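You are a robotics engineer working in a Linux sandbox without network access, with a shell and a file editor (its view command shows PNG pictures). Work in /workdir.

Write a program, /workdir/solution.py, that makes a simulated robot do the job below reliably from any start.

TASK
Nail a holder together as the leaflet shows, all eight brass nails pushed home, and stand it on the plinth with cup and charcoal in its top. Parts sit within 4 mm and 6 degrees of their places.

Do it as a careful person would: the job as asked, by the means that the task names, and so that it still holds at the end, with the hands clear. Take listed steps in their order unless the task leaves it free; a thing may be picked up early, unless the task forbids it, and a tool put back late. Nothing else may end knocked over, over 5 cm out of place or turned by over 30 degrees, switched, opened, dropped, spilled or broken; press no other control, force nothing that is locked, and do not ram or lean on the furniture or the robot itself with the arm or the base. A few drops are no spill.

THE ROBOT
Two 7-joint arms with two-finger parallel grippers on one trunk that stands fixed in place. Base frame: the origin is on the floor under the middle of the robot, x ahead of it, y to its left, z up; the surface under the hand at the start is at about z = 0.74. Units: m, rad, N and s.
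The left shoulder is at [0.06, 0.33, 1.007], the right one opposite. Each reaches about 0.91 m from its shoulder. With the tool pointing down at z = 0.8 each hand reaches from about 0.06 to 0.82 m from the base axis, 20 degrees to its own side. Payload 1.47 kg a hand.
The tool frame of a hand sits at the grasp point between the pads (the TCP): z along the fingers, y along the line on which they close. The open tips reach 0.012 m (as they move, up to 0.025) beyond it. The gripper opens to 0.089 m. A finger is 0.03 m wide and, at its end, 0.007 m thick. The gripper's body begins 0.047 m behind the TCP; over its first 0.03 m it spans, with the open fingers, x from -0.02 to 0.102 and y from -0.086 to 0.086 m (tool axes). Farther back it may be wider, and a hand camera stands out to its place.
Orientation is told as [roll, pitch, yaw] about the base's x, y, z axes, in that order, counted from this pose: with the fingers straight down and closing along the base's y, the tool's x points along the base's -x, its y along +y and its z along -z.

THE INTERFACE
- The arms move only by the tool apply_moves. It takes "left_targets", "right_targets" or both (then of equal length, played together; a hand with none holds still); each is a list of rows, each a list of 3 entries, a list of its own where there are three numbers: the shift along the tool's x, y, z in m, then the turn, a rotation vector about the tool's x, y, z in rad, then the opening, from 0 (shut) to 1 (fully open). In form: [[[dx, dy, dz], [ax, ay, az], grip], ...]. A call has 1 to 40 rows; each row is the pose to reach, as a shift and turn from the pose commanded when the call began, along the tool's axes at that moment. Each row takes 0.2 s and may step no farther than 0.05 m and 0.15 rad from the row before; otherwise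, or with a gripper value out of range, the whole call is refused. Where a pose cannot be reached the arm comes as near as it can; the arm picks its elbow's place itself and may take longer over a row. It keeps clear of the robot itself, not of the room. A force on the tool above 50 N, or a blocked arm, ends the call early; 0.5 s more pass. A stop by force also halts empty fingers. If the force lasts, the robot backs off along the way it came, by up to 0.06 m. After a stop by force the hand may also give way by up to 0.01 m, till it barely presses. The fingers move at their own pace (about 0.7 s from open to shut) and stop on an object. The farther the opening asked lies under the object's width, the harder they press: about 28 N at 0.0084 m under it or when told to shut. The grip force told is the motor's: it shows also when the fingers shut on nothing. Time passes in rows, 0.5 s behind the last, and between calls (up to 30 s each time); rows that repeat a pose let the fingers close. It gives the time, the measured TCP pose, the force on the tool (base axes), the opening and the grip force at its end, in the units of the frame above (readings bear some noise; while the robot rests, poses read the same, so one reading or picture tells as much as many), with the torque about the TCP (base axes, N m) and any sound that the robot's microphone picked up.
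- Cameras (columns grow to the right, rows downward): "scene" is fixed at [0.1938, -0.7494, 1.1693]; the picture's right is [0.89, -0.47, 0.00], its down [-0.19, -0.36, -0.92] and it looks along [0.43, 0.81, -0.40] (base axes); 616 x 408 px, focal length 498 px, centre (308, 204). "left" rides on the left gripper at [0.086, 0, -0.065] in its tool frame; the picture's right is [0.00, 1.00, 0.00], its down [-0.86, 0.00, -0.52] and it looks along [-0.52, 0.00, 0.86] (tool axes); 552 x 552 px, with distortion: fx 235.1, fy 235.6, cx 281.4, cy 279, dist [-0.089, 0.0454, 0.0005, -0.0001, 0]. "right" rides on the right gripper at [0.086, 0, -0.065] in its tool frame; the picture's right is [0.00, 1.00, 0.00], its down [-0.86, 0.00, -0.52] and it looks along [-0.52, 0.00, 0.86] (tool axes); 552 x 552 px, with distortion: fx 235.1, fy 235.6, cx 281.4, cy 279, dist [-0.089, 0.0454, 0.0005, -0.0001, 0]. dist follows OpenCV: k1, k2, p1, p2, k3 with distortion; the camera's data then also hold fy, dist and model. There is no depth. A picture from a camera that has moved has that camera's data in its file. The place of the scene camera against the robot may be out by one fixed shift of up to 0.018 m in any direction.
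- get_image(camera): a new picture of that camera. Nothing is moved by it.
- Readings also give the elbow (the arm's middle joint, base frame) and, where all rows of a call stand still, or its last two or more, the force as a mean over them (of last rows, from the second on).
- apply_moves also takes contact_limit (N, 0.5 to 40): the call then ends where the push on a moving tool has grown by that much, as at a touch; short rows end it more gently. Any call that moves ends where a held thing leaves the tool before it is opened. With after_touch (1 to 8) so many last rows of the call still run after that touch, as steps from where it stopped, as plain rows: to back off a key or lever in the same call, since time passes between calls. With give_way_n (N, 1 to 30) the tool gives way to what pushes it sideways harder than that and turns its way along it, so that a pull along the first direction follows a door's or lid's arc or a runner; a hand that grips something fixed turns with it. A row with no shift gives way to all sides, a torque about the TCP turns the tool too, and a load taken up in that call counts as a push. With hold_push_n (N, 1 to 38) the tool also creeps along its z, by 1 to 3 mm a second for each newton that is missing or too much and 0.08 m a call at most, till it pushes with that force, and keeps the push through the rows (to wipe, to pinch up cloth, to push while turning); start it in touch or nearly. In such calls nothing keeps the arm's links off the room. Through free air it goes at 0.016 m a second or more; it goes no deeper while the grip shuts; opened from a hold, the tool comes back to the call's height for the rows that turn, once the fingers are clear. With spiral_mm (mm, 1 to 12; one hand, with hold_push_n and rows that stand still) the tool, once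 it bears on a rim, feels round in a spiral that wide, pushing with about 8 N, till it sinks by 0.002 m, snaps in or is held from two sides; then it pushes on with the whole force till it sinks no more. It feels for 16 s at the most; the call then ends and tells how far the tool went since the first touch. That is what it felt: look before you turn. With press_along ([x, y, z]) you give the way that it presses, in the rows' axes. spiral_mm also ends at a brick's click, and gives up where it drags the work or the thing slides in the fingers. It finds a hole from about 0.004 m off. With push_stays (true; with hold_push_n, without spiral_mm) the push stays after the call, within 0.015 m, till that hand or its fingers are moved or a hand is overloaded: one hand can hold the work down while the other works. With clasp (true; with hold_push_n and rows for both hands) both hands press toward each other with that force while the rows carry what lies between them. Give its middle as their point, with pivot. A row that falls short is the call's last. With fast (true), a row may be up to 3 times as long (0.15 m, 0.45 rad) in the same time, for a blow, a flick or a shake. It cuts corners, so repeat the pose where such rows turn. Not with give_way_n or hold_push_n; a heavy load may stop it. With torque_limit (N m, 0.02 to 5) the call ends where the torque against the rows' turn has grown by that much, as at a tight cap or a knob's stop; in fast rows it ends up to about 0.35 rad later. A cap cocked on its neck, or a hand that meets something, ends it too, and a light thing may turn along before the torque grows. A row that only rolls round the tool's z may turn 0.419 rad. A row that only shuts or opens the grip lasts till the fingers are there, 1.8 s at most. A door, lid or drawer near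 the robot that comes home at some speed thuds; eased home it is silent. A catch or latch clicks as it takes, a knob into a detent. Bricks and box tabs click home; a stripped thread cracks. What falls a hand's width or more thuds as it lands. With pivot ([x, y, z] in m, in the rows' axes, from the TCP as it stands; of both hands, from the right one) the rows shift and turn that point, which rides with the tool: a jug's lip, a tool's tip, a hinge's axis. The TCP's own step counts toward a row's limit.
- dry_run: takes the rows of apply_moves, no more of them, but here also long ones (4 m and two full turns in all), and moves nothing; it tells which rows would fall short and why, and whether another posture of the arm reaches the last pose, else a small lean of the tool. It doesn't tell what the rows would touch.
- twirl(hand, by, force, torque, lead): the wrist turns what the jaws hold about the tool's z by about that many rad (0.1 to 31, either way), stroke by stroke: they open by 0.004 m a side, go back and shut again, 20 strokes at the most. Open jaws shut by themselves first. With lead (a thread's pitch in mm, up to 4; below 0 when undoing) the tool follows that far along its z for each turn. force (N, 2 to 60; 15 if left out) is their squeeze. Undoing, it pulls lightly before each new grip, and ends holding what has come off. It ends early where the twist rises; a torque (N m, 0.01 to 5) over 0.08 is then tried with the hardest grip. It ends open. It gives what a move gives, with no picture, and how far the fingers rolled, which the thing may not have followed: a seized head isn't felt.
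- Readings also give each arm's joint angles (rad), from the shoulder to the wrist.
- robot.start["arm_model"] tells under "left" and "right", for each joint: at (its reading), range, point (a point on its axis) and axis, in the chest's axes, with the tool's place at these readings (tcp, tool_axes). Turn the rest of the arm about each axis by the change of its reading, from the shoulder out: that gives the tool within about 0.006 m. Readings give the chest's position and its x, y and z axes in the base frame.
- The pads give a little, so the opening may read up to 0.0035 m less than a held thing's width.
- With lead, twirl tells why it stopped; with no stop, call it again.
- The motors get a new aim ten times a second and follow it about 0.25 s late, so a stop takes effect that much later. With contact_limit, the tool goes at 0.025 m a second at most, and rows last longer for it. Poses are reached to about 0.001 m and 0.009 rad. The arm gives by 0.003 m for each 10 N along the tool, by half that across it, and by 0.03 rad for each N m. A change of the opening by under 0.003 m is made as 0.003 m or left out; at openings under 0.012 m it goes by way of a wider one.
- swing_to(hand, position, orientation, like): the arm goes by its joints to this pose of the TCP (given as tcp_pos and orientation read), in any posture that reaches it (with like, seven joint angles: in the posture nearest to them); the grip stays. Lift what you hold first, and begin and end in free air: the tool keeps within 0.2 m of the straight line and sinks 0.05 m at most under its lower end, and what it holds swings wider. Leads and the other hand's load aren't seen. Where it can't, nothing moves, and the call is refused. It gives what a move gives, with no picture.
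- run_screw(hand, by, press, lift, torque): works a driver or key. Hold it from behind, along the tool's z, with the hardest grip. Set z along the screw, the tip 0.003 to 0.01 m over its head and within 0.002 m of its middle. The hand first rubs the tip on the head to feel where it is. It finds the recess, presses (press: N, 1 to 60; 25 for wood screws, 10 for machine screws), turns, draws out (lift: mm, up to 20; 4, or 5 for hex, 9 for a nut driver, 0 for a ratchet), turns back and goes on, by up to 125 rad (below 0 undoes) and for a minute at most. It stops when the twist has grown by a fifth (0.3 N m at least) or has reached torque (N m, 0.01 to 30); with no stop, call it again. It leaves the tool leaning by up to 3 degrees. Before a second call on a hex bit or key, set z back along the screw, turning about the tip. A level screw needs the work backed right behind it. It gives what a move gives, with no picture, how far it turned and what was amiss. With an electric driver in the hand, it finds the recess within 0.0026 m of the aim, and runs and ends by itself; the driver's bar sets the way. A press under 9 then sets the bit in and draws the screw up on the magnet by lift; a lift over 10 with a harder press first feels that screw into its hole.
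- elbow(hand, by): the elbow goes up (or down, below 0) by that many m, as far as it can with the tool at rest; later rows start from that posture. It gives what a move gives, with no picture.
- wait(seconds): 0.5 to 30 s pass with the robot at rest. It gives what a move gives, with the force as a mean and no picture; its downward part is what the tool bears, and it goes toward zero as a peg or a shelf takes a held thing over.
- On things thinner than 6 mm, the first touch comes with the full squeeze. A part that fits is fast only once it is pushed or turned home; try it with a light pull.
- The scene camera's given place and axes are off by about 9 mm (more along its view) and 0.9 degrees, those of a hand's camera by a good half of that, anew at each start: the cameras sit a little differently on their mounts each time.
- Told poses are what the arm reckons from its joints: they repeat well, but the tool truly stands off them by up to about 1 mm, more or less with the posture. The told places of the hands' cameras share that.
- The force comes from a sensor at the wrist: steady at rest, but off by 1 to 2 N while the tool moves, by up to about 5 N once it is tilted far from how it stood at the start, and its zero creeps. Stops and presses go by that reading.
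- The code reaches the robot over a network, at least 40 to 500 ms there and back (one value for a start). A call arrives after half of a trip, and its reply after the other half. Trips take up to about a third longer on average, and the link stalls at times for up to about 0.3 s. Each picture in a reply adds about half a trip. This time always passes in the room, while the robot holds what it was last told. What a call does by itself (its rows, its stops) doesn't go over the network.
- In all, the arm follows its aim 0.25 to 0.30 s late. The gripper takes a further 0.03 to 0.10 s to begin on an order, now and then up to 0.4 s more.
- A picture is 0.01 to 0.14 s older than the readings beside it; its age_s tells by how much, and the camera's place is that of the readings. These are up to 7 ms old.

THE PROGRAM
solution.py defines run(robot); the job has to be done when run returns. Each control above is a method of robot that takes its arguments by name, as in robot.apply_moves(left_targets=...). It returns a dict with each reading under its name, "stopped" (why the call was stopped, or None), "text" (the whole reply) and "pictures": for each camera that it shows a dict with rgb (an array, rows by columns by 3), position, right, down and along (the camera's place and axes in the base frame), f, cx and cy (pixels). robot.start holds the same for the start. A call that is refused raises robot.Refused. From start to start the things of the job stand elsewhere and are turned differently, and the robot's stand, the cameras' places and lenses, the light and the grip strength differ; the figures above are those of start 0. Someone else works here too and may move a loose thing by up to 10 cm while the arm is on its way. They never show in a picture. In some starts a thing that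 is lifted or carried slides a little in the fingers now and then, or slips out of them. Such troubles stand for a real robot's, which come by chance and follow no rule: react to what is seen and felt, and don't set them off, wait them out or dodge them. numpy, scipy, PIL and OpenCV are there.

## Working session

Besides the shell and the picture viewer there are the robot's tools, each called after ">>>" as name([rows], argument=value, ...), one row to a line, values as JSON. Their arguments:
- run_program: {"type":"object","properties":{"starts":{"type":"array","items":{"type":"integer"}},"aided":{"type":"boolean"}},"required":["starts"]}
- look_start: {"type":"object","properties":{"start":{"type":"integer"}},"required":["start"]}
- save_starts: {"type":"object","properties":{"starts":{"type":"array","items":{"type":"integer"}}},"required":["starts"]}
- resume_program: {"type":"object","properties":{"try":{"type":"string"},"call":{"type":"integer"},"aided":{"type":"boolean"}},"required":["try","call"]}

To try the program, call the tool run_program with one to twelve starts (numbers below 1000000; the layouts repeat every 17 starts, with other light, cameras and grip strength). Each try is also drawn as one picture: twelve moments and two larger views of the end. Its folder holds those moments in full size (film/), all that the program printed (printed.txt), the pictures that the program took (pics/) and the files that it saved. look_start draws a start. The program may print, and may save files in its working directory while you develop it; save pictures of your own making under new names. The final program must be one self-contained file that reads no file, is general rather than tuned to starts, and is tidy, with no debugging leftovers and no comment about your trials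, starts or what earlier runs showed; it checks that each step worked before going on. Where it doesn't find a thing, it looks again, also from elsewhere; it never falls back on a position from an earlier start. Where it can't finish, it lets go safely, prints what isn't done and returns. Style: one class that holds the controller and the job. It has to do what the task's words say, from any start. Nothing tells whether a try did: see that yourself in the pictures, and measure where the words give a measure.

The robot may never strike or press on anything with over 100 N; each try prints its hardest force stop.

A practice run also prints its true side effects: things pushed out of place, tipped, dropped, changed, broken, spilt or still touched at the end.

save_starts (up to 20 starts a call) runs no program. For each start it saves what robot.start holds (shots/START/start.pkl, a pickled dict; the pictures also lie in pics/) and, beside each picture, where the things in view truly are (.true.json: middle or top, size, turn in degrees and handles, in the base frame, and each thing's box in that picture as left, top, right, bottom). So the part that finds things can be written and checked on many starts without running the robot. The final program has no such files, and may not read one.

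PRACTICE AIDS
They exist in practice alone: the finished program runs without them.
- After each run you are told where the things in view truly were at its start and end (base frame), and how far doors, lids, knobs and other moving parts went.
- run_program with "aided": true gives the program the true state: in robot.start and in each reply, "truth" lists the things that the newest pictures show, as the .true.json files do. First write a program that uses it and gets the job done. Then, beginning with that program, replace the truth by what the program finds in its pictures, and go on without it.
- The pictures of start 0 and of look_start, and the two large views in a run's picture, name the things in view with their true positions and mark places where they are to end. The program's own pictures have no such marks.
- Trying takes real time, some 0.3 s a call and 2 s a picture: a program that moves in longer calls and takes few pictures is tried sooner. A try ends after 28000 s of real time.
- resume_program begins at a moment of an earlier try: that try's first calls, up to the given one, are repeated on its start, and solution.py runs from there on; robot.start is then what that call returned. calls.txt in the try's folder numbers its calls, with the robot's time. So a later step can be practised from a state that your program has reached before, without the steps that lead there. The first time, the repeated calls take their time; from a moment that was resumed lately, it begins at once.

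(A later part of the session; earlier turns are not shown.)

>>> run_program(starts=[0,1,3,7,9,10,4,13], aided=true)

```text
start 0: the program ran to its end; ended at 269 s after 127 calls; force stops 0; side effects: none; picture: runs/014_start0/film.png
truly, at the start (base frame, m): small plinth middle [0.582, -0.112, 0.76], turned -143.0 degrees; drilled side panel middle [0.466, 0.355, 0.78], turned -90.0 degrees; drilled side panel middle [0.418, 0.355, 0.78], turned -90.0 degrees; drilled keyhole panel middle [0.603, 0.369, 0.764], turned 173.0 degrees; drilled keyhole panel middle [0.618, 0.493, 0.764], turned 173.0 degrees; tin cup middle [0.433, -0.009, 0.76], turned 56.0 degrees; charcoal tablet middle [0.487, -0.308, 0.748], turned 15.0 degrees; brass dome nail middle [0.419, -0.341, 0.744], turned 139.0 degrees; brass dome nail middle [0.769, -0.264, 0.744], turned -87.0 degrees; brass dome nail middle [0.659, -0.259, 0.744], turned 104.0 degrees; brass dome nail middle [0.396, 0.097, 0.744], turned -157.0 degrees; brass dome nail middle [0.663, -0.347, 0.744], turned -26.0 degrees; brass dome nail middle [0.427, 0.167, 0.744], turned 12.0 degrees; brass dome nail middle [0.605, -0.25, 0.744], turned -136.0 degrees; nail block middle [0.462, -0.17, 0.746], turned -90.0 degrees; slotted block middle [0.442, 0.355, 0.754], turned -90.0 degrees
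truly, at the end (base frame, m): small plinth middle [0.582, -0.112, 0.76], turned -143.0 degrees; drilled side panel middle [0.507, 0.355, 0.758], turned -88.0 degrees; drilled side panel middle [0.417, 0.355, 0.78], turned -90.0 degrees; drilled keyhole panel middle [0.603, 0.369, 0.764], turned 173.0 degrees; drilled keyhole panel middle [0.618, 0.493, 0.764], turned 173.0 degrees; tin cup middle [0.433, -0.009, 0.76], turned 56.0 degrees; charcoal tablet middle [0.487, -0.308, 0.748], turned 15.0 degrees; brass dome nail middle [0.419, -0.341, 0.744], turned 139.0 degrees; brass dome nail middle [0.769, -0.264, 0.744], turned -87.0 degrees; brass dome nail middle [0.659, -0.259, 0.744], turned 104.0 degrees; brass dome nail middle [0.396, 0.097, 0.744], turned -157.0 degrees; brass dome nail middle [0.663, -0.347, 0.744], turned -26.0 degrees; brass dome nail middle [0.427, 0.167, 0.744], turned 12.0 degrees; brass dome nail middle [0.684, -0.178, 0.744], turned -83.0 degrees; brass dome nail middle [0.605, -0.25, 0.744], turned -136.0 degrees; slotted block middle [0.441, 0.355, 0.754], turned -90.0 degrees
FAILED stand side panel 1 in bay A the side panel 1 isn't to be seen
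real 312 cpu 62

start 1: the program ran to its end; ended at 370 s after 138 calls; force stops 0; side effects: none; picture: runs/014_start1/film.png
truly, at the start (base frame, m): small plinth middle [0.607, -0.075, 0.76], turned -90.0 degrees; drilled side panel middle [0.441, 0.482, 0.78], turned -88.0 degrees; drilled side panel middle [0.393, 0.481, 0.78], turned -88.0 degrees; drilled keyhole panel middle [0.702, 0.436, 0.764], turned -152.0 degrees; drilled keyhole panel middle [0.642, 0.546, 0.764], turned -152.0 degrees; tin cup middle [0.574, -0.222, 0.76], turned 88.0 degrees; charcoal tablet middle [0.461, -0.274, 0.748], turned -50.0 degrees; brass dome nail middle [0.4, 0.079, 0.744], turned -108.0 degrees; brass dome nail middle [0.522, -0.311, 0.744], turned 138.0 degrees; brass dome nail middle [0.524, -0.069, 0.744], turned -119.0 degrees; brass dome nail middle [0.389, -0.226, 0.744], turned -62.0 degrees; brass dome nail middle [0.393, 0.031, 0.744], turned -4.0 degrees; brass dome nail middle [0.468, 0.051, 0.744], turned -33.0 degrees; nail block middle [0.462, -0.12, 0.746], turned -90.0 degrees; leaflet middle [0.798, 0.123, 0.873], turned -91.0 degrees
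truly, at the end (base frame, m): small plinth middle [0.607, -0.075, 0.76], turned -90.0 degrees; drilled side panel middle [0.583, 0.283, 0.802], turned -175.0 degrees; drilled side panel middle [0.583, 0.207, 0.802], turned 175.0 degrees; drilled keyhole panel middle [0.702, 0.436, 0.764], turned -152.0 degrees; drilled keyhole panel middle [0.583, 0.245, 0.834], turned 180.0 degrees; tin cup middle [0.574, -0.222, 0.76], turned 88.0 degrees; charcoal tablet middle [0.461, -0.274, 0.748], turned -50.0 degrees; brass dome nail middle [0.4, 0.079, 0.744], turned -108.0 degrees; brass dome nail middle [0.524, -0.069, 0.744], turned -119.0 degrees; brass dome nail middle [0.389, -0.226, 0.744], turned -62.0 degrees; brass dome nail middle [0.643, -0.008, 0.743], turned 91.0 degrees; brass dome nail middle [0.393, 0.031, 0.744], turned -4.0 degrees; brass dome nail middle [0.414, 0.158, 0.744], turned 0.0 degrees; nail block middle [0.462, -0.12, 0.746], turned -90.0 degrees; leaflet middle [0.798, 0.123, 0.873], turned -91.0 degrees
FAILED set nail 1 in keyhole panel 1 the left hand missed the nail 4
real 438 cpu 108

start 3: the program ran to its end; ended at 240 s after 122 calls; force stops 0; side effects: none; picture: runs/014_start3/film.png
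truly, at the start (base frame, m): small plinth middle [0.663, -0.139, 0.76], turned 70.0 degrees; drilled side panel middle [0.515, 0.335, 0.78], turned -74.0 degrees; drilled side panel middle [0.469, 0.322, 0.78], turned -74.0 degrees; drilled keyhole panel middle [0.642, 0.291, 0.764], turned 179.0 degrees; drilled keyhole panel middle [0.644, 0.416, 0.764], turned 179.0 degrees; tin cup middle [0.669, -0.343, 0.76], turned 102.0 degrees; charcoal tablet middle [0.576, -0.337, 0.748], turned 176.0 degrees; brass dome nail middle [0.436, -0.114, 0.744], turned -171.0 degrees; brass dome nail middle [0.433, -0.318, 0.744], turned -173.0 degrees; brass dome nail middle [0.457, -0.171, 0.744], turned 82.0 degrees; brass dome nail middle [0.595, -0.278, 0.744], turned 109.0 degrees; brass dome nail middle [0.478, 0.081, 0.744], turned -156.0 degrees; brass dome nail middle [0.458, -0.213, 0.744], turned -114.0 degrees; brass dome nail middle [0.573, -0.115, 0.744], turned -175.0 degrees; nail block middle [0.512, -0.22, 0.746], turned -90.0 degrees; slotted block middle [0.492, 0.329, 0.754], turned -74.0 degrees
truly, at the end (base frame, m): small plinth middle [0.663, -0.139, 0.76], turned 70.0 degrees; drilled side panel middle [0.633, 0.183, 0.802], turned -175.0 degrees; drilled side panel middle [0.633, 0.108, 0.802], turned 175.0 degrees; drilled keyhole panel middle [0.642, 0.291, 0.764], turned 179.0 degrees; drilled keyhole panel middle [0.634, 0.145, 0.834], turned 180.0 degrees; tin cup middle [0.669, -0.343, 0.76], turned 102.0 degrees; charcoal tablet middle [0.576, -0.337, 0.748], turned 176.0 degrees; brass dome nail middle [0.436, -0.114, 0.744], turned -171.0 degrees; brass dome nail middle [0.458, -0.17, 0.743], turned 38.0 degrees; brass dome nail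 middle [0.595, -0.278, 0.744], turned 109.0 degrees; brass dome nail middle [0.478, 0.081, 0.744], turned -156.0 degrees; brass dome nail middle [0.458, -0.213, 0.744], turned -114.0 degrees; brass dome nail middle [0.573, -0.115, 0.744], turned -175.0 degrees; nail block middle [0.512, -0.22, 0.746], turned -90.0 degrees; leaflet middle [0.843, 0.084, 0.873], turned -91.0 degrees; slotted block middle [0.491, 0.329, 0.754], turned -74.0 degrees
FAILED set nail 1 in keyhole panel 1 the left hand met something
real 335 cpu 73

start 7: the program ran to its end; ended at 425 s after 183 calls; force stops 0; side effects: none; picture: runs/014_start7/film.png
truly, at the start (base frame, m): small plinth middle [0.554, -0.366, 0.76], turned 125.0 degrees; drilled side panel middle [0.335, 0.212, 0.78], turned -90.0 degrees; drilled side panel middle [0.287, 0.211, 0.78], turned -90.0 degrees; drilled keyhole panel middle [0.531, 0.297, 0.764], turned -179.0 degrees; drilled keyhole panel middle [0.529, 0.422, 0.764], turned -179.0 degrees; tin cup middle [0.31, -0.447, 0.76], turned -51.0 degrees; charcoal tablet middle [0.305, -0.149, 0.748], turned -34.0 degrees; brass dome nail middle [0.333, -0.028, 0.744], turned 120.0 degrees; brass dome nail middle [0.444, -0.348, 0.744], turned -159.0 degrees; brass dome nail middle [0.434, -0.407, 0.744], turned 148.0 degrees; brass dome nail middle [0.282, -0.205, 0.744], turned 149.0 degrees; brass dome nail middle [0.459, -0.247, 0.744], turned 76.0 degrees; brass dome nail middle [0.346, 0.036, 0.744], turned -70.0 degrees; brass dome nail middle [0.557, -0.265, 0.744], turned -73.0 degrees; brass dome nail middle [0.504, -0.27, 0.744], turned 52.0 degrees; leaflet middle [0.697, -0.001, 0.873], turned -90.0 degrees
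truly, at the end (base frame, m): small plinth middle [0.554, -0.366, 0.76], turned 125.0 degrees; drilled side panel middle [0.483, 0.133, 0.802], turned -175.0 degrees; drilled side panel middle [0.483, 0.058, 0.802], turned 175.0 degrees; drilled keyhole panel middle [0.483, 0.095, 0.834], turned 180.0 degrees; drilled keyhole panel middle [0.529, 0.422, 0.764], turned -179.0 degrees; tin cup middle [0.31, -0.447, 0.76], turned -51.0 degrees; charcoal tablet middle [0.305, -0.149, 0.748], turned -34.0 degrees; brass dome nail middle [0.333, -0.028, 0.744], turned 120.0 degrees; brass dome nail middle [0.433, 0.062, 0.828], turned -72.0 degrees; brass dome nail middle [0.434, -0.407, 0.744], turned 148.0 degrees; brass dome nail middle [0.433, 0.13, 0.828], turned 87.0 degrees; brass dome nail middle [0.347, 0.035, 0.743], turned -119.0 degrees; nail block middle [0.362, -0.27, 0.746], turned -90.0 degrees; slotted block middle [0.31, 0.212, 0.754], turned -90.0 degrees; leaflet middle [0.697, -0.001, 0.873], turned -90.0 degrees
FAILED set nail 3 in keyhole panel 1 the right arm was stopped on its way
real 521 cpu 112

start 9: the program ran to its end; ended at 542 s after 258 calls; force stops 0; side effects: hj side1 is still touched; picture: runs/014_start9/film.png
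truly, at the start (base frame, m): small plinth middle [0.553, -0.188, 0.76], turned -77.0 degrees; drilled side panel middle [0.414, 0.326, 0.78], turned -104.0 degrees; drilled side panel middle [0.367, 0.338, 0.78], turned -104.0 degrees; drilled keyhole panel middle [0.558, 0.344, 0.764], turned 170.0 degrees; drilled keyhole panel middle [0.58, 0.467, 0.764], turned 170.0 degrees; tin cup middle [0.642, -0.362, 0.76], turned 169.0 degrees; charcoal tablet middle [0.455, -0.393, 0.748], turned 168.0 degrees; brass dome nail middle [0.387, 0.049, 0.744], turned 7.0 degrees; brass dome nail middle [0.411, -0.363, 0.744], turned 56.0 degrees; brass dome nail middle [0.351, 0.01, 0.744], turned -23.0 degrees; brass dome nail middle [0.353, -0.35, 0.744], turned 29.0 degrees; brass dome nail middle [0.342, -0.306, 0.744], turned -82.0 degrees; brass dome nail middle [0.39, -0.083, 0.744], turned -47.0 degrees; nail block middle [0.412, -0.22, 0.746], turned -90.0 degrees; leaflet middle [0.746, 0.04, 0.873], turned -90.0 degrees; slotted block middle [0.39, 0.332, 0.754], turned -104.0 degrees
truly, at the end (base frame, m): small plinth middle [0.553, -0.188, 0.76], turned -77.0 degrees; drilled side panel middle [0.534, -0.043, 0.901], turned 176.0 degrees; drilled side panel middle [0.532, 0.033, 0.905], turned -175.0 degrees; drilled keyhole panel middle [0.558, 0.344, 0.764], turned 170.0 degrees; drilled keyhole panel middle [0.534, -0.004, 0.871], turned -179.0 degrees; tin cup middle [0.642, -0.362, 0.76], turned 169.0 degrees; charcoal tablet middle [0.455, -0.393, 0.748], turned 168.0 degrees; brass dome nail middle [0.483, 0.029, 0.878], turned 87.0 degrees; brass dome nail middle [0.351, 0.01, 0.744], turned -23.0 degrees; brass dome nail middle [0.353, -0.35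, 0.744], turned 29.0 degrees; brass dome nail middle [0.39, -0.083, 0.744], turned -47.0 degrees; leaflet middle [0.746, 0.04, 0.873], turned -90.0 degrees; slotted block middle [0.39, 0.332, 0.754], turned -104.0 degrees; panel rest middle [0.569, 0.403, 0.75], turned -100.0 degrees; nail block middle [0.412, -0.22, 0.746], turned -90.0 degrees
FAILED turn it over into bay B the trough isn't to be seen in the right hand
real 748 cpu 116

start 10: the program ran to its end; ended at 623 s after 327 calls; force stops 0; side effects: hj side0 is still touched; picture: runs/014_start10/film.png
truly, at the start (base frame, m): small plinth middle [0.576, -0.227, 0.76], turned -96.0 degrees; drilled side panel middle [0.47, 0.322, 0.78], turned -98.0 degrees; drilled side panel middle [0.423, 0.328, 0.78], turned -98.0 degrees; drilled keyhole panel middle [0.628, 0.295, 0.764], turned -169.0 degrees; drilled keyhole panel middle [0.603, 0.417, 0.764], turned -169.0 degrees; tin cup middle [0.566, -0.368, 0.76], turned -112.0 degrees; charcoal tablet middle [0.413, -0.065, 0.748], turned 28.0 degrees; brass dome nail middle [0.555, -0.468, 0.744], turned -173.0 degrees; brass dome nail middle [0.641, -0.38, 0.744], turned -63.0 degrees; brass dome nail middle [0.683, -0.445, 0.744], turned 176.0 degrees; nail block middle [0.462, -0.27, 0.746], turned -90.0 degrees; slotted block middle [0.447, 0.325, 0.754], turned -98.0 degrees
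truly, at the end (base frame, m): small plinth middle [0.576, -0.227, 0.76], turned -96.0 degrees; drilled side panel middle [0.441, -0.074, 0.964], turned 169.0 degrees; drilled side panel middle [0.482, -0.076, 1.023], turned 170.0 degrees; drilled keyhole panel middle [0.628, 0.295, 0.764], turned -169.0 degrees; drilled keyhole panel middle [0.467, -0.043, 0.991], turned 174.0 degrees; tin cup middle [0.566, -0.368, 0.76], turned -112.0 degrees; charcoal tablet middle [0.413, -0.065, 0.748], turned 28.0 degrees; brass dome nail middle [0.555, -0.468, 0.744], turned -173.0 degrees; brass dome nail middle [0.531, -0.052, 0.998], turned -6.0 degrees; brass dome nail middle [0.683, -0.445, 0.744], turned 176.0 degrees; brass dome nail middle [0.444, -0.043, 1.047], turned 175.0 degrees; brass dome nail middle [0.406, -0.04, 0.992], turned 179.0 degrees; brass dome nail middle [0.484, -0.049, 0.93], turned 0.0 degrees; nail block middle [0.462, -0.27, 0.746], turned -90.0 degrees; leaflet middle [0.796, -0.01, 0.873], turned -90.0 degrees; slotted block middle [0.446, 0.325, 0.754], turned -98.0 degrees
FAILED turn it over into bay B the right arm finds no free way
real 835 cpu 144

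start 4: the program ran to its end; ended at 668 s after 318 calls; force stops 0; side effects: hj side0 is still touched; picture: runs/014_start4/film.png
truly, at the start (base frame, m): small plinth middle [0.305, 0.037, 0.76], turned -8.0 degrees; drilled side panel middle [0.359, 0.286, 0.78], turned -99.0 degrees; drilled side panel middle [0.312, 0.294, 0.78], turned -99.0 degrees; drilled keyhole panel middle [0.498, 0.289, 0.764], turned 179.0 degrees; drilled keyhole panel middle [0.5, 0.414, 0.764], turned 179.0 degrees; tin cup middle [0.602, -0.26, 0.76], turned -100.0 degrees; charcoal tablet middle [0.302, -0.4, 0.748], turned -149.0 degrees; brass dome nail middle [0.527, -0.173, 0.744], turned -132.0 degrees; brass dome nail middle [0.291, -0.293, 0.744], turned -16.0 degrees; brass dome nail middle [0.439, -0.459, 0.744], turned 161.0 degrees; brass dome nail middle [0.533, -0.225, 0.744], turned 133.0 degrees; brass dome nail middle [0.47, -0.223, 0.744], turned 168.0 degrees; brass dome nail middle [0.441, -0.168, 0.744], turned -63.0 degrees; brass dome nail middle [0.441, -0.268, 0.744], turned 112.0 degrees; brass dome nail middle [0.668, -0.354, 0.744], turned 66.0 degrees; leaflet middle [0.699, 0.044, 0.873], turned -89.0 degrees
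truly, at the end (base frame, m): small plinth middle [0.305, 0.037, 0.76], turned -8.0 degrees; drilled side panel middle [0.484, -0.093, 0.906], turned 176.0 degrees; drilled side panel middle [0.465, -0.024, 0.891], turned -162.0 degrees; drilled keyhole panel middle [0.498, 0.289, 0.764], turned 179.0 degrees; drilled keyhole panel middle [0.476, -0.068, 0.867], turned -168.0 degrees; tin cup middle [0.602, -0.26, 0.76], turned -100.0 degrees; charcoal tablet middle [0.302, -0.4, 0.748], turned -149.0 degrees; brass dome nail middle [0.291, -0.293, 0.744], turned -16.0 degrees; brass dome nail middle [0.439, -0.459, 0.744], turned 161.0 degrees; brass dome nail middle [0.418, -0.045, 0.867], turned -89.0 degrees; brass dome nail middle [0.47, -0.223, 0.744], turned 168.0 degrees; brass dome nail middle [0.366, 0.211, 0.743], turned -79.0 degrees; brass dome nail middle [0.514, -0.016, 0.858], turned 87.0 degrees; brass dome nail middle [0.668, -0.354, 0.744], turned 66.0 degrees; leaflet middle [0.699, 0.044, 0.873], turned -89.0 degrees; nail block middle [0.362, -0.27, 0.746], turned -90.0 degrees
FAILED turn it over into bay B the trough isn't to be seen in the right hand
real 921 cpu 179

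start 13: the program ran to its end; ended at 408 s after 177 calls; force stops 0; side effects: none; picture: runs/014_start13/film.png
truly, at the start (base frame, m): small plinth middle [0.615, -0.002, 0.76], turned -100.0 degrees; drilled side panel middle [0.464, 0.499, 0.78], turned -87.0 degrees; drilled side panel middle [0.416, 0.496, 0.78], turned -87.0 degrees; drilled keyhole panel middle [0.59, 0.445, 0.764], turned -178.0 degrees; drilled keyhole panel middle [0.586, 0.57, 0.764], turned -178.0 degrees; tin cup middle [0.614, -0.116, 0.76], turned -180.0 degrees; charcoal tablet middle [0.764, -0.184, 0.748], turned 31.0 degrees; brass dome nail middle [0.436, 0.034, 0.744], turned -126.0 degrees; brass dome nail middle [0.41, -0.071, 0.744], turned -61.0 degrees; brass dome nail middle [0.438, 0.164, 0.744], turned 141.0 degrees; brass dome nail middle [0.514, 0.049, 0.744], turned -73.0 degrees; brass dome nail middle [0.374, -0.158, 0.744], turned 139.0 degrees; nail block middle [0.462, -0.07, 0.746], turned -90.0 degrees; slotted block middle [0.44, 0.498, 0.754], turned -87.0 degrees; leaflet middle [0.79, 0.203, 0.873], turned -89.0 degrees
truly, at the end (base frame, m): small plinth middle [0.615, -0.002, 0.76], turned -100.0 degrees; drilled side panel middle [0.583, 0.333, 0.802], turned -175.0 degrees; drilled side panel middle [0.583, 0.258, 0.802], turned 176.0 degrees; drilled keyhole panel middle [0.59, 0.445, 0.764], turned -178.0 degrees; drilled keyhole panel middle [0.583, 0.295, 0.834], turned -180.0 degrees; tin cup middle [0.614, -0.116, 0.76], turned -180.0 degrees; charcoal tablet middle [0.764, -0.184, 0.748], turned 31.0 degrees; brass dome nail middle [0.408, 0.062, 0.744], turned -44.0 degrees; brass dome nail middle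 [0.533, -0.08, 0.744], turned 154.0 degrees; brass dome nail middle [0.438, 0.164, 0.744], turned 141.0 degrees; brass dome nail middle [0.514, 0.049, 0.744], turned -73.0 degrees; nail block middle [0.462, -0.07, 0.746], turned -90.0 degrees; leaflet middle [0.79, 0.203, 0.873], turned -89.0 degrees; slotted block middle [0.44, 0.498, 0.754], turned -87.0 degrees
truly, parts that move: light switch turns from -8 (shut) to 8 (open) degrees: 8 at the start, 8 to 8 on the way, 8 at the end
FAILED set nail 2 in keyhole panel 1 the right arm was stopped on its way
real 530 cpu 146
```

```bash
cd /workdir && for s in 0 1 3 7 13 9 10 4; do echo "== $s"; grep -E "TROUBLE|refused|sits|left the tool" runs/014_start$s/log.txt | sed 's/it found no way there; nothing moved//' | cut -c1-150 | awk 'NR<=24'; done
```

```text
== 0
#33 86s   . swing r <[483.2 -25.5 934.1] [-0.1 -0.2 -70]> e [-61.7 -143.1 32.5] F [-0.3 0.3 0] w 88.7 0.1 q [0.6 0.2 0.1 1.9 -0 1.1 -1.3] stopped (lef
#33 86s TROUBLE the right arm was stopped on its way
#36 94s TROUBLE the side panel 1 slipped out of the left hand
#67 157s TROUBLE the side panel 1 isn't to be seen
#97 215s TROUBLE the side panel 1 isn't to be seen
#127 268s TROUBLE the side panel 1 isn't to be seen
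== 1
#44 113s sits side panel 1 0.836 <[0 -0.2 -0] [-0.3 0 -0.3]>
#63 153s sits side panel 2 0.9431 <[-0.4 0.2 -0.1] [-0.1 -0.2 0.1]>
#81 185s sits keyhole panel 1 0.8087 <[-0 -0.4 -0] [0.1 -0.1 -0.3]>
#96 247s refused  <[438.6 162.8 839.3] [6 4.4 96]> 1.4438
#98 256s refused  <[346.1 153.1 894.5] [5.1 4.8 91.3]> 0.7631
#100 270s refused  <[307.1 177.9 878.3] [11.6 3.5 94.7]> 1.1945
#100 270s TROUBLE the right arm finds no free way
#114 312s TROUBLE the nail 4 isn't to be seen in the right hand
#123 339s TROUBLE the nail 4 isn't to be seen in the right hand
#123 339s refused  <[443.5 -16.5 899.3] [-15.3 -49 101.7]> 0.3093
#124 350s TROUBLE the right arm was stopped on its way
#124 350s refused  <[443.5 -16.5 899.3] [-15.3 -49 101.7]> 0.0931
#133 370s TROUBLE the left hand missed the nail 4
== 3
#46 99s sits side panel 1 0.92 <[0.1 0.1 0] [0.4 -0.1 -0.1]>
#65 132s sits side panel 2 0.9567 <[0.2 0.6 -0] [-0 -0 -0.1]>
#83 158s sits keyhole panel 1 0.8503 <[0.5 -0.5 -0.1] [0.1 -0.1 -0.1]>
#100 187s TROUBLE the left hand missed the nail 1
#105 199s TROUBLE the nail 1 isn't to be seen in the right hand
#105 199s refused  <[484.6 -9.7 895] [-23.2 -40.1 105.4]> 0.2078
#106 206s TROUBLE the right arm was stopped on its way
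#106 206s refused  <[450.5 -59.5 967.9] [-13.7 -46.8 93.8]> 0.4371
#107 213s TROUBLE the right arm was stopped on its way
#107 213s refused  <[490.4 32.9 1005.6] [-32.9 -34.6 129.8]> 0.6454
#107 213s refused  <[401.9 -86.6 848.7] [-8 -31.7 87.1]> 0.4338
#118 240s TROUBLE the left hand met something
== 7
#43 105s sits side panel 1 0.8419 <[0.3 -0.2 -0] [0 -0.2 0.1]>
#43 105s refused  <[287.1 209.2 904.5] [-0 3.6 -89.6]> 1.673
#65 152s sits side panel 2 0.8822 <[-0.2 0.6 -0] [-0.1 -0 0.1]>
#66 158s refused  <[501.9 31.5 976.3] [17.3 -15 -144]> 1.5709
#83 188s sits keyhole panel 1 0.7952 <[0.2 0.1 0.1] [0.1 -0.2 0]>
#169 375s TROUBLE the nail 6 isn't to be seen in the right hand
#174 386s TROUBLE the nail 6 isn't to be seen in the right hand
#174 386s TROUBLE the right arm finds no free way
#179 413s TROUBLE the nail 6 isn't to be seen in the right hand
#179 413s refused  <[338.6 -39.5 957.1] [15.7 49.2 -46.8]> 0.2753
#180 425s TROUBLE the right arm was stopped on its way
== 13
#44 95s sits side panel 1 0.8697 <[-0.1 -0.2 0.1] [0.2 -0.1 0.1]>
#63 126s sits side panel 2 0.8777 <[0.3 0.6 0.1] [-0 0.1 0.3]>
#81 152s sits keyhole panel 1 0.8062 <[0 0 0] [-0 -0.1 -0.1]>
#118 244s TROUBLE the left arm finds no free way
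#128 280s TROUBLE a nail missed its hole
#145 333s refused  <[499.9 144.6 897.3] [-1.2 0.8 117]> 0.8501
#158 363s TROUBLE the right arm was stopped on its way
#161 378s refused  <[458.3 113 773.1] [12.5 -2.9 103.6]> 2.4317
#161 378s refused  <[518 35.4 805.5] [0 -0 106.6]> 2.3803
#162 381s refused  <[518 35.4 805.5] [0 -0 106.6]> 1.1543
#162 381s refused  <[518 35.4 805.5] [0 -0 106.6]> 1.1543
#163 383s refused  <[518 35.4 805.5] [0 -0 106.6]> 0.5573
#163 383s TROUBLE the right arm finds no free way
#163 383s refused  <[518 35.4 805.5] [0 -0 106.6]> 0.5743
#164 389s refused  <[518 35.4 805.5] [0 -0 106.6]> 0.2743
#165 394s TROUBLE the right arm was stopped on its way
#165 394s refused  <[518 35.4 805.5] [0 -0 106.6]> 0.1238
#166 402s TROUBLE the right arm was stopped on its way
#166 402s refused  <[518 35.4 805.5] [0 -0 106.6]> 0.0918
#167 408s TROUBLE the right arm was stopped on its way
== 9
#43 103s sits side panel 1 0.7987 <[0.6 -0.5 -0] [0.3 -0.1 -0.2]>
#60 135s sits side panel 2 0.8753 <[0 0.5 0.1] [0.2 0 0.1]>
#79 168s sits keyhole panel 1 0.7847 <[0.5 -0.2 0.1] [0.2 -0.1 -0.3]>
#79 168s refused  <[445.8 33.5 876.8] [-25.3 16 -107.8]> 1.2155
#245 514s TROUBLE the trough isn't to be seen in the right hand
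#248 522s TROUBLE the trough isn't to be seen in the right hand
#251 529s TROUBLE the trough isn't to be seen in the right hand
#254 536s TROUBLE the trough isn't to be seen in the right hand
#257 542s TROUBLE the trough isn't to be seen in the right hand
== 10
#46 101s sits side panel 1 0.8747 <[0.1 0.2 -0] [0.5 -0.2 -0.2]>
#67 139s sits side panel 2 0.838 <[0.3 0.2 0.1] [0.1 -0 0.3]>
#85 166s sits keyhole panel 1 0.8129 <[0.6 0.6 0.1] [0.4 -0.1 -0]>
#153 297s TROUBLE a nail missed its hole
#160 309s TROUBLE a nail missed its hole
#194 380s TROUBLE the left hand missed the nail 1
#254 499s TROUBLE a nail missed its hole
#261 511s TROUBLE a nail missed its hole
#290 571s TROUBLE the trough isn't to be seen in the left hand
#301 597s refused  <[406.8 -105 1030.5] [-38.2 -33.7 176.7]> 2.5763
#301 597s refused  <[339.6 -148.6 1030.5] [-38.2 -33.7 176.7]> 2.6614
#301 597s refused  <[356.4 -137.7 1110.5] [-38.2 -33.7 176.7]> 2.5253
#301 597s refused  <[255.8 -203.1 1130.5] [-38.2 -33.7 176.7]> 2.5933
#301 597s refused  <[547.3 -108.8 1049.6] [0 0 -4.7]> 5.3839
#301 597s refused  <[474.5 -141.8 1049.6] [0 0 -4.7]> 5.435
#301 597s TROUBLE the right arm finds no free way
#302 605s refused  <[406.8 -105 1030.7] [-38.2 -33.6 176.7]> 2.5763
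#302 605s refused  <[339.7 -148.5 1030.8] [-38.2 -33.6 176.7]> 2.6614
#302 605s refused  <[356.5 -137.6 1110.7] [-38.2 -33.6 176.7]> 2.5082
#302 605s refused  <[255.9 -203 1130.8] [-38.2 -33.6 176.7]> 2.5933
#302 605s refused  <[547.3 -108.8 1049.6] [0 0 -4.7]> 5.3839
#302 605s refused  <[474.5 -141.8 1049.6] [0 0 -4.7]> 5.435
#302 605s TROUBLE the right arm finds no free way
#302 605s refused  <[406.8 -105 1030.7] [-38.2 -33.6 176.7]> 2.5763
== 4
#43 93s sits side panel 1 0.8731 <[0.5 -0.3 -0.1] [-0 -0.3 0.1]>
#44 100s refused  <[344.1 -9.8 734.1] [-7 -54.7 -150]> 1.1797
#46 111s refused  <[350.3 337 986.4] [1 18.8 -98.5]> 1.2848
#46 111s refused  <[355.3 221.9 874.4] [-9.3 -8 -104.7]> 1.3926
#46 111s refused  <[-46.4 157.4 1472.3] [-48.8 24 -118]> 1.5191
#47 115s refused  <[324.5 273.5 949.1] [0.2 -3.7 -106.7]> 1.0454
#47 115s TROUBLE the right arm finds no free way
#47 115s refused  <[313.8 95 915.5] [-17.1 -38.4 -91.6]> 0.8316
#48 124s refused  <[288.8 230.5 1018.2] [-6.9 0.7 -98.4]> 0.8339
#49 126s refused  <[328.8 256.4 1022.8] [-9.4 10.5 -111.7]> 1.1807
#49 126s refused  <[282.7 179.5 991.5] [-0.8 -11.3 -99.1]> 0.8443
#49 126s refused  <[395.1 135.2 892.3] [0.8 -9.4 -105.9]> 1.1318
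#49 126s refused  <[332.2 319.7 985.2] [14.5 4.4 -89]> 1.1176
#50 134s refused  <[248.7 207.5 949] [-6.2 -4.5 -106]> 0.6621
#50 134s TROUBLE the right arm finds no free way
#67 167s sits side panel 2 0.8875 <[0.3 0.8 0.1] [0.1 -0.1 0.3]>
#85 194s sits keyhole panel 1 0.8033 <[0.2 -0.4 0.1] [0.2 -0.1 -0.2]>
#127 285s refused  <[423.6 -12.1 958.4] [-20.8 -43.1 104.5]> 0.8373
#127 285s refused  <[423.6 -12.1 958.4] [-20.8 -43.1 104.5]> 0.8373
#128 287s refused  <[423.6 -12.1 958.4] [-20.8 -43.1 104.5]> 0.5493
#129 292s refused  <[332.4 138.6 1063.5] [0.9 -21.8 -92.2]> 1.0551
#129 292s refused  <[356.5 138.9 1147.3] [-45.2 -15.2 -0]> 2.1611
#129 292s refused  <[373.3 128.1 1227.3] [-45.2 -15.2 -0]> 2.2632
#129 292s refused  <[272.4 193.1 1247.3] [-45.2 -15.2 -0]> 2.2292
```

```bash
cd /workdir && L(){ awk -v a=$2 -v b=$3 '{n=substr($1,2)+0; if(n>=a&&n<=b)print}' runs/$1/log.txt | sed 's/it found no way there; nothing moved//' | cut -c1-${4:-210}; }; cat > dev/L <<'EOF'
#!/bin/bash
awk -v a=$2 -v b=$3 '{n=substr($1,2)+0; if(n>=a&&n<=b)print}' /workdir/runs/$1/log.txt | sed 's/it found no way there; nothing moved//; s/   \. / /' | cut -c1-${4:-210}
EOF
chmod +x dev/L; dev/L 014_start3 83 107 330
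```

```text
#83 158s pic 27 r pictures<place
#83 158s base jig 0.7583 <[0.4 0 0.6] [-0 -0.1 0.1]> 0.757 <[-1 -3.4 -1.4] [-0 0.1 -0.4]>
#83 158s sits keyhole panel 1 0.8503 <[0.5 -0.5 -0.1] [0.1 -0.1 -0.1]>
#83 158s === STATE 83 after lay keyhole panel 1 on
#83 158s === STEP set nail 1 in keyhole panel 1
#83 158s fetch nail 1 right 6.9445 left 0.9626 <[582.7 111.6 863.5] [-0.1 3.7 -179.9]>
#84 163s swing r <[613.6 7 983.3] [-56.5 -39.8 171.8]> e [-0 0.1 0.3] F [-0.1 0.6 -1.7] w 88.9 0.2 q [-0.1 0.7 0.4 1.5 0.9 1.3 0.4]
#85 165s swing r <[453.8 -158 807.7] [10.1 4.8 -97.4]> e [-0.1 0.5 -0.2] F [-0.3 0.8 -0.1] w 88.9 0 q [0.3 0.1 0.1 2.6 -0.1 0.3 -0.9]
#86 165s pic 28 r take<fetch
#86 165s refit nail 1 0.9445 <[454.2 -180.3 744.5] [-1.2 90 80.4]> by [-0.8108 -1.1093 0.0329] [0.0038 -0.0006 0.0097]
#87 166s move r <[453.4 -159.6 808.3] [9.9 4.8 -97.5]> e [0.3 0 0.4] F [-0.3 0.6 -0.3] w 7.7 0
#88 169s move r <[452.9 -159.5 767.9] [9.9 4.8 -97.5]> e [-0.2 0.1 -0] F [-0.4 0.4 -0.2] w 7.7 0
#89 170s move r <[452.9 -159.5 768.1] [9.9 4.8 -97.5]> e [-0.2 0.1 0.2] F [-0.2 0.5 0.1] w 0 22.9
#90 172s move r <[452.7 -159.4 807.9] [9.9 4.8 -97.5]> e [-0.4 0.2 -0] F [-0.2 0.4 -0.5] w 0 22.4
#91 174s move l <[609.8 146.2 894.4] [0 3.6 -179.8]> e [-0.1 0.4 0.2] F [-0.2 -0.7 -0.6] w 15.7 0
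#92 177s swing r <[494.4 -12.1 900.2] [-23 -40.1 105.4]> e [0.2 0.4 0.2] F [-0.3 0.2 -0.9] w 0 22.3 q [0.5 0.1 0.1 2.3 1.4 0.5 0.8]
#93 180s swing l <[431.1 80.1 935.8] [39.8 23.9 172.1]> e [-0.5 -0.1 0.3] F [0.1 0 -0.5] w 15.7 0.1 q [0.2 -0.3 0.2 2.6 1.3 0.6 -0.9]
#94 180s pic 29 l hand_over<fetch
#95 181s move l <[483.4 53.1 934.6] [39.8 23.7 172]> e [-0.1 -0.5 -0.1] F [-0.1 0 -0.4] w 15.7 0.1
#96 181s pic 30 l hand_over<fetch
#96 181s refit nail 1 0.5596 <[504 16.2 903.7] [149.8 35.7 63.4]> by [9.5737 -2.7888 5.0002] [0 0 0]
#97 182s move l <[492.8 50.6 939] [39.8 23.8 172.1]> e [0 0.2 -0.2] F [0.4 0 -0.6] w 15.7 0
#98 185s move l <[498.6 30.5 919.2] [39.8 23.8 172]> e [-0.6 -0.3 0.4] F [0.2 0.1 -0.6] w 15.7 0.1
#99 186s move l <[498.6 30.7 919.2] [39.8 23.8 172.1]> e [-0.6 -0.1 0.4] F [0.2 0.2 -0.5] w 0 22.5
#100 187s move l <[498.6 30.7 919.2] [39.8 23.8 172.1]> e [-0.6 -0.1 0.4] F [0.1 0.3 -0.4] w 16.1 0
#100 187s TROUBLE the left hand missed the nail 1
#100 187s fetch nail 1 right 0 left 1.0434 <[582.7 111.6 863.5] [0.1 -3.7 0.1]>
#101 192s swing r <[484.7 -109.7 894.4] [-23.1 -40.3 105.4]> e [0.1 0 -0.6] F [0.1 0.2 -0.9] w 0 22.6 q [1 -0 -0.7 2.5 1.3 0.6 0.7]
#102 197s swing l <[522.4 -33.4 975.5] [-39.5 -23.8 -8.1]> e [0.4 -0.2 -0] F [0.1 0.2 -0.6] w 16.1 0.1 q [0.4 0.1 0.2 2.1 1.1 0.5 2.6]
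#103 197s pic 31 l hand_over<fetch
#104 199s move l <[483.3 -46.9 933.7] [-39.5 -23.9 -8.2]> e [-0.1 0.1 -0.4] F [0.3 0.4 -0.2] w 16.1 0
#105 199s pic 32 l hand_over<fetch
#105 199s refit nail 1 0.2324 <[494.1 -79.1 910.2] [150 35.6 63.4]> by [-0.6386 1.9513 11.8461] [0 -0 0]
#105 199s TROUBLE the nail 1 isn't to be seen in the right hand
#105 199s fetch nail 1 right 0 left 1.0434 <[582.7 111.6 863.5] [0.1 -3.7 0.1]>
#105 199s refused  <[484.6 -9.7 895] [-23.2 -40.1 105.4]> 0.2078
#106 206s move r <[486.9 -60.4 892.8] [-22.8 -40.4 104.5]> e [2.3 -50.7 -2.2] F [-0.1 -1.4 -1.7] w 0 23 stopped in row 4 (right hand): the force on the tool changed by as much as was asked (hand on the other arm); the commanded pose now lies on the row's line, as far along as the tool got
#106 206s swing r <[486.9 -60.4 892.8] [-22.8 -40.4 104.5]> e [2.3 -50.7 -2.2] F [-0.1 -1.4 -1.7] w 0 23 q [1 0 -0.6 2.4 1.4 0.6 0.7] stopped in row 4 (right hand): the force on the tool changed by as much as was asked (hand on the other arm); the commanded pose now lies on the row's line, as far along as the tool got
#106 206s TROUBLE the right arm was stopped on its way
#106 206s fetch nail 1 right 0 left 1.7127 <[582.7 111.6 863.5] [-1.8 -3.2 30.2]>
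#106 206s refused  <[450.5 -59.5 967.9] [-13.7 -46.8 93.8]> 0.4371
#107 213s move r <[483.9 -62.8 898.9] [-21.9 -41.3 103.1]> e [33.4 -3.3 -69] F [0.2 -0.1 -2] w 0 22.8 stopped in row 2 (right hand): the force on the tool changed by as much as was asked (hand on the other arm); the commanded pose now lies on the row's line, as far along as the tool got
#107 213s swing r <[483.9 -62.8 898.9] [-21.9 -41.3 103.1]> e [33.4 -3.3 -69] F [0.2 -0.1 -2] w 0 22.8 q [1 0 -0.6 2.4 1.4 0.6 0.7] stopped in row 2 (right hand): the force on the tool changed by as much as was asked (hand on the other arm); the commanded pose now lies on the row's line, as far along as the tool got
#107 213s TROUBLE the right arm was stopped on its way
#107 213s fetch nail 1 right 0 left 0.9626 <[582.7 111.6 863.5] [-0.1 3.7 -179.9]>
#107 213s refused  <[490.4 32.9 1005.6] [-32.9 -34.6 129.8]> 0.6454
#107 213s refused  <[401.9 -86.6 848.7] [-8 -31.7 87.1]> 0.4338
```

```bash
cd /workdir && sed -i 's/ | cut/ | sed "s\/the force on the tool changed by as much as was asked\/CONTACT\/; s\/; the commanded pose.*\/\/" | cut/' dev/L; dev/L 014_start13 112 167 230
```

```text
#112 231s move r <[442.4 -112 837.9] [20.9 -43.2 75.5]> e [0.1 -0.2 -0.1] F [-0.2 -0.3 -0.4] w 8.1 0.1
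#113 232s move r <[454.9 -161.4 886.2] [20.8 -43.1 75.6]> e [-0.2 -0.1 0.3] F [-0.5 -0.3 -0.6] w 8.1 0.1
#114 234s move r <[454.9 -161.2 886.1] [20.8 -43.1 75.5]> e [-0.2 0.1 0.2] F [-0.4 -0.2 -0.2] w 88.8 0
#115 238s swing r <[377.8 -205.9 1055.5] [19.7 -45.6 77.9]> e [0.4 -0.2 0.1] F [-0.6 -0.6 -0.6] w 88.8 0.1 q [0.2 -0.4 -0.3 2.3 0.7 1.5 1.4]
#116 240s swing r <[624.7 -134.2 821] [-40 -54 150.3]> e [-0.1 0.3 -0.7] F [-0.3 -0.4 -1] w 88.8 0 q [-0 0.9 0 1.5 1.1 1.4 0.4]
#117 242s swing r <[577.1 83.2 1060.2] [-62.9 -13.2 -168.6]> e [1.1 -1.2 -1] F [-0.1 -0.4 -0.7] w 88.8 0.3 q [0.2 0.6 0.2 1.4 1 1.3 -0]
#118 244s swing r <[575.5 82 922] [-65.1 -0.2 -165]> e [0.1 0.3 0.9] F [-0.3 -0.6 -0.5] w 88.8 0 q [0.1 0.7 0.3 1.6 1.1 1.1 -0.5]
#118 244s TROUBLE the left arm finds no free way
#118 244s fetch nail 4 left 0 left 0.9992 <[531.3 261 863.7] [-0 3.6 -179.9]>
#119 265s swing l <[330.7 28.9 917.9] [-39.2 17.3 -9.9]> e [0 0.1 -0] F [0.1 0.4 0.7] w 8.8 27.9 q [-1.2 0.8 1.7 2.5 -0.1 0.7 -2.5]
#120 268s swing l <[23 173.3 792.8] [51.3 8.3 17.9]> e [-0.3 0.6 0.1] F [0 -0.1 0.5] w 8.8 27.7 q [0.3 0.3 1.1 2.6 0 1.2 -1.4]
#121 271s swing l <[428.6 230.6 922.8] [5.6 -13.8 -170.4]> e [-0.2 -0.1 -0.3] F [-0.4 -0.4 0.6] w 8.8 27.6 q [0.1 -0.1 0.1 2.3 0.2 1.2 0.3]
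#122 272s swing l <[529.1 261.2 901.2] [0.1 3.6 179.9]> e [-0.1 0.3 -0.1] F [0 0 0.6] w 8.8 27.9 q [0.1 0.1 0.1 2.2 -0 0.8 0.2]
#123 274s move l <[530.3 260.9 883.8] [0.1 3.5 179.9]> e [0 -0.1 -0.5] F [-0.1 -0.1 0.8] w 8.8 28
#124 274s pic 32 l pictures<set_nail
#125 274s pic 33 r pictures<set_nail
#125 274s base jig 0.7605 <[0.2 -0 0.4] [0 0.1 -0]> 0.7706 <[1.1 -0 0.3] [-0 -0 -0.2]>
#125 274s refit keyhole panel 1 0.8856 <[582.8 294.7 834.5] [0 -3.6 0.1]> by [-0.3775 -0.0312 -0.1171] [-0.0264 0.009 0.0094]
#125 274s hole [-0.4991 0.0996 -0.0311] 0.2546 [-0.9981 -0.0009 -0.0623] 0.0577
#125 274s refit nail 4 0.5866 <[534.3 260.7 867.3] [-176.7 -0.1 -90.1]> by [2.9691 -0.1584 4.637] [0.0199 0.2137 0.0008]
#125 274s in hand <[3 0.2 16.7] [-0.2 -0 90]>
#126 276s move l <[526.8 261.4 876.8] [-0.1 3.8 179.9]> e [0.3 0.2 0.3] F [-0.2 -0.1 1] w 8.8 27.5
#127 279s move l <[526.5 261.1 873.5] [-0.1 3.8 179.9]> e [-0.7 -0.1 7] F [-0.1 -0.1 1] w 8.8 27.8 stopped in row 10 (left hand): CONTACT
#128 280s move l <[524.7 261.5 896.2] [-0.1 3.8 179.9]> e [-0.6 0.3 -0.3] F [-0.3 0.4 0.4] w 8.8 28.4
#128 280s TROUBLE a nail missed its hole
#128 280s fetch nail 4 left 0 left 1.0067 <[530.9 260.9 863.6] [-0 3.6 -179.9]>
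#129 286s swing r <[530.5 86.7 983.4] [-40 52.4 -116.9]> e [0.4 -0.2 -0.2] F [0 -0.5 -1.2] w 88.8 0 q [-0.1 0.6 0.7 1.7 0.9 1.1 -1.5]
#130 288s swing r <[584.5 139 877.1] [56.5 39.7 -8]> e [0.3 -0 0.9] F [0 -0.6 -0.6] w 88.8 0.2 q [-0.2 1.1 1 1.4 0.4 0.7 -2.6]
#131 289s swing l <[526.7 260.9 896.3] [-0.1 3.8 179.9]> e [0.9 -0.2 -0.2] F [-0.4 0.1 0.7] w 8.8 27.2 q [0.1 0 0.1 2.2 -0 0.8 0.2]
#132 291s move l <[526.7 260.7 880.2] [-0.1 3.8 179.9]> e [-0.2 -0.4 0.7] F [-0.2 0.1 0.8] w 8.8 27.6
#133 291s pic 34 l pictures<set_nail
#134 291s pic 35 r pictures<set_nail
#134 291s base jig 0.7571 <[0.3 -0.1 0.5] [0 0.1 -0]> 0.7928 <[0.3 0.2 -0] [0.1 0 -0.1]>
#134 291s refit keyhole panel 1 0.8536 <[583 294.7 834.6] [-0.2 -3.6 0.1]> by [0.149 0.0257 0.0831] [-0.1596 -0.0083 -0.0152]
#134 291s hole [-0.4993 0.1995 -0.0311] 0.2691 [-0.5989 0.0993 -0.0373] 0.2492
#134 291s refit nail 4 0.644 <[528.7 260.7 861] [-176.9 0.2 -90.1]> by [-2.0682 0.1196 -2.7698] [0.0274 0.4266 0.0026]
#134 291s in hand <[0.8 0.1 19.3] [-0.6 -0 90]>
#135 293s move l <[529.4 261.4 879.2] [0.3 4.1 180]> e [0.8 0.2 -0.2] F [-0.4 0.2 0.9] w 8.8 27.6
#136 297s move l <[528.7 261.1 870.1] [0.3 4.1 179.9]> e [-0.5 -0.1 0.6] F [-0.4 0.1 0.6] w 8.8 28
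#137 301s move l <[530.8 260.9 860.8] [0.3 4.2 -180]> e [0.7 -0.3 5.3] F [-3.5 0.6 9.8] w 8.8 27.8
#137 301s pushed to [0.4282 -1.0088 13.7465] [-3.5 0.6 9.8]
#138 303s move l <[530.5 261 860.7] [0.3 4.1 179.9]> e [0.4 -0.2 5.2] F [-0.5 -0.3 0.6] w 15.6 0
#138 303s === STATE 138 after set nail 1 in keyhole panel 1
#138 303s === STEP push nail 1 of keyhole panel 1 home
#139 304s move l <[529.2 260.8 878.6] [-0.2 3.8 179.9]> e [-0.5 -0.4 -0.1] F [-0.3 0.2 0.5] w 15.6 0.1
#140 305s move l <[529.3 260.6 878.7] [-0.1 3.8 179.9]> e [-0.4 -0.6 -0] F [-0.2 0.3 0.4] w 0 22.6
#141 311s move l <[531.3 260.8 863.8] [0.1 3.5 -180]> e [-0.9 -0.4 26] F [-2 0.1 3.6] w 0 21.7 heard: snap stopped in row 26 (left hand): CONTACT
#141 311s pressed to 4.0092 [-2 0.1 3.6]
#142 312s move l <[528.5 260.3 888.7] [0.1 3.5 -180]> e [-0.5 -0.9 -1] F [-0.3 -0.2 0.4] w 0 22.2
#143 313s move l <[528.6 260.3 888.7] [0.1 3.5 -180]> e [-0.4 -0.9 -1] F [-0.4 0 0.4] w 30 0
#144 313s pic 36 l push_home<persist
#144 313s TRUE [([0.533, 0.261, 0.828], 3, [0.817, 0.839])] [0.5324 0.2612 0.8353]
#144 313s === STATE 144 after push nail 1 of keyhole panel 1 home
#144 313s === STEP set nail 2 in keyhole panel 1
#144 313s aside nail 2 left 0.0461 2.2964 <[413.2 69.4 744.5] [135 90 0]>
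#145 333s move l <[528.6 260.3 888.7] [0.1 3.5 -180]> e [-0.4 -0.9 -1] F [-0.2 -0.2 0.3] w 88.4 0.1
#145 333s refused  <[499.9 144.6 897.3] [-1.2 0.8 117]> 0.8501
#146 338s swing l <[264.9 173.9 1025.3] [0.5 -0.4 54]> e [-0.3 -0 -0.5] F [-0.6 -0.2 0.6] w 88.4 0 q [0.6 -0.8 0 2.5 0 1.4 -1.6]
#147 340s swing l <[440.3 40.3 805.3] [0.9 -0.5 54]> e [-0.1 -0.6 -0.5] F [-0.7 0 0.3] w 88.4 0.1 q [0.6 0.3 0 2.2 -0 0.7 -1.5]
#148 340s pic 37 l take<set_aside
#148 340s refit nail 2 0.9441 <[441.4 41.4 744.3] [-0.1 90 -126.3]> by [1.2489 0.3917 -0.1742] [-0.0031 0.0022 -0.1569]
#149 342s move l <[441.9 41.6 805.8] [0.7 -0.6 54]> e [0.2 0.3 -0] F [-0.7 0 0.6] w 13.3 0
#150 345s move l <[441.8 41.2 766.3] [0.7 -0.5 54]> e [0.1 -0.1 0.7] F [-0.1 -0.6 1.5] w 13.3 0.4
#151 346s move l <[442 41.1 766.1] [0.6 -0.5 54]> e [0.3 -0.2 0.5] F [0.2 -0.7 2.7] w 8.8 27.8
#152 348s move l <[441.4 41.2 806.4] [0.6 -0.5 54]> e [-0.3 -0.1 0.8] F [-0.7 -0.2 0.3] w 8.8 28
#153 350s swing l <[412.7 69.4 796.4] [0.6 -0.6 45.2]> e [-0.7 0.1 0.1] F [-0.5 -0.1 0.6] w 8.8 27.9 q [0.6 0.2 0.1 2.4 -0 0.6 -1.7]
#154 352s move l <[413.7 69.3 766] [0.6 -0.5 45.3]> e [0.3 0 0.7] F [-0.6 0 1.3] w 8.8 27.8
#155 353s move l <[413.7 69.3 766] [0.6 -0.5 45.2]> e [0.3 0 0.7] F [-1.2 0.5 3.3] w 13.7 0.1
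#156 355s move l <[413.3 68.8 817.1] [0.5 -0.6 45.2]> e [-0.1 -0.5 0.8] F [-0.7 -0.2 0.3] w 13.7 0
#157 356s move l <[413.7 69.3 816.1] [0.6 -0.3 45]> e [0.3 0 -0.2] F [-0.2 0.1 0.7] w 88.8 0
#157 356s fetch nail 2 right 0.0499 left 1.5302 <[531 328.5 863.6] [0.2 3.6 -179.9]>
#158 363s swing r <[544.6 142.3 842.7] [48.4 44.1 -4.2]> e [24 -4.6 10.2] F [36.9 13.7 3.6] w 84.8 0 q [-0.1 1.1 0.9 1.4 0.4 0.9 -2.5]
#158 363s TROUBLE the right arm was stopped on its way
#159 365s move r <[547.4 141.3 846] [49.5 43.5 -2.6]> e [2.8 -1 -46.7] F [8 2.9 1.8] w 86.8 0.1 stopped in row 1 (right hand): CONTACT
#159 365s fetch nail 3 right 0.0187 left 1.7565 <[531 328.5 863.6] [-0.2 -3.6 0.1]>
#160 375s swing r <[603.3 65.1 1106] [52.4 39.2 -16.9]> e [0.5 0.5 -0.8] F [0.1 -0.1 -0.6] w 88.8 0 q [-0.3 0.6 1 1.4 0.6 1 -2.3]
#161 378s swing r <[489.9 -335.1 895] [-25.1 -2 177.6]> e [1 -0.3 0] F [0.3 0 -0.3] w 88.8 0.1 q [-0.4 0 0.2 2.2 0.5 1 -0.4]
#161 378s refused  <[458.3 113 773.1] [12.5 -2.9 103.6]> 2.4317
#161 378s refused  <[518 35.4 805.5] [0 -0 106.6]> 2.3803
#162 381s swing r <[543.2 -174.4 905.3] [-5.4 -12.6 141.4]> e [-0.1 -0.4 -0.4] F [0.1 -0.1 -0.5] w 88.8 0.1 q [0.2 0.2 0.1 1.9 0.2 1.1 0.8]
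#162 381s refused  <[518 35.4 805.5] [0 -0 106.6]> 1.1543
#162 381s refused  <[518 35.4 805.5] [0 -0 106.6]> 1.1543
#163 383s swing r <[545.9 -74.3 907.4] [1.1 -6.8 123]> e [0.5 -0.4 0.4] F [0 0.2 -0.7] w 88.8 0 q [0.4 0.3 0 1.8 0.1 1.1 1.4]
#163 383s refused  <[518 35.4 805.5] [0 -0 106.6]> 0.5573
#163 383s TROUBLE the right arm finds no free way
#163 383s fetch nail 3 right 0.0187 left 2.08 <[531 328.5 863.6] [-1.7 3.2 150]>
#163 383s refused  <[518 35.4 805.5] [0 -0 106.6]> 0.5743
#164 389s swing r <[538.1 -20.8 906.8] [1.5 -2.9 114.3]> e [-0.1 -0.8 -0.1] F [0.4 0.1 -0.2] w 88.8 0.1 q [0.6 0.4 0 1.7 0.1 1.1 1.7]
#164 389s refused  <[518 35.4 805.5] [0 -0 106.6]> 0.2743
#165 394s move r <[526.6 16.5 832.7] [0.7 -1.3 109]> e [8.6 -18.9 27.2] F [0.2 0 -0.6] w 88.8 0 stopped in row 5 (right hand): CONTACT (hand on the other arm)
#165 394s swing r <[526.6 16.5 832.7] [0.7 -1.3 109]> e [8.6 -18.9 27.2] F [0.2 0 -0.6] w 88.8 0 q [0.5 0.5 0.1 1.7 -0 0.9 1.9] stopped in row 5 (right hand): CONTACT (hand on the other arm)
#165 394s TROUBLE the right arm was stopped on its way
#165 394s fetch nail 3 right 0.0187 left 1.5302 <[531 328.5 863.6] [0.2 3.6 -179.9]>
#165 394s refused  <[518 35.4 805.5] [0 -0 106.6]> 0.1238
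#166 402s move r <[523.6 28.6 811.9] [0.7 -0.9 107]> e [5.6 -6.8 6.4] F [1.3 0.1 -0.7] w 88.8 0.1 stopped in row 2 (right hand): CONTACT (hand on the other arm)
#166 402s swing r <[523.6 28.6 811.9] [0.7 -0.9 107]> e [5.6 -6.8 6.4] F [1.3 0.1 -0.7] w 88.8 0.1 q [0.6 0.6 0.1 1.7 -0 0.9 2] stopped in row 2 (right hand): CONTACT (hand on the other arm)
#166 402s TROUBLE the right arm was stopped on its way
#166 402s fetch nail 3 right 0.0187 left 1.5302 <[531 328.5 863.6] [0.2 3.6 -179.9]>
#166 402s refused  <[518 35.4 805.5] [0 -0 106.6]> 0.0918
#167 408s move r <[522.2 31.9 807.8] [0.1 -0.4 106.6]> e [4.2 -3.5 2.3] F [5 -4.2 1.3] w 88.8 0.6
#167 408s swing r <[522.2 31.9 807.8] [0.1 -0.4 106.6]> e [4.2 -3.5 2.3] F [5 -4.2 1.3] w 88.8 0.6 q [0.6 0.6 0.1 1.7 -0.1 0.8 2]
#167 408s TROUBLE the right arm was stopped on its way
```

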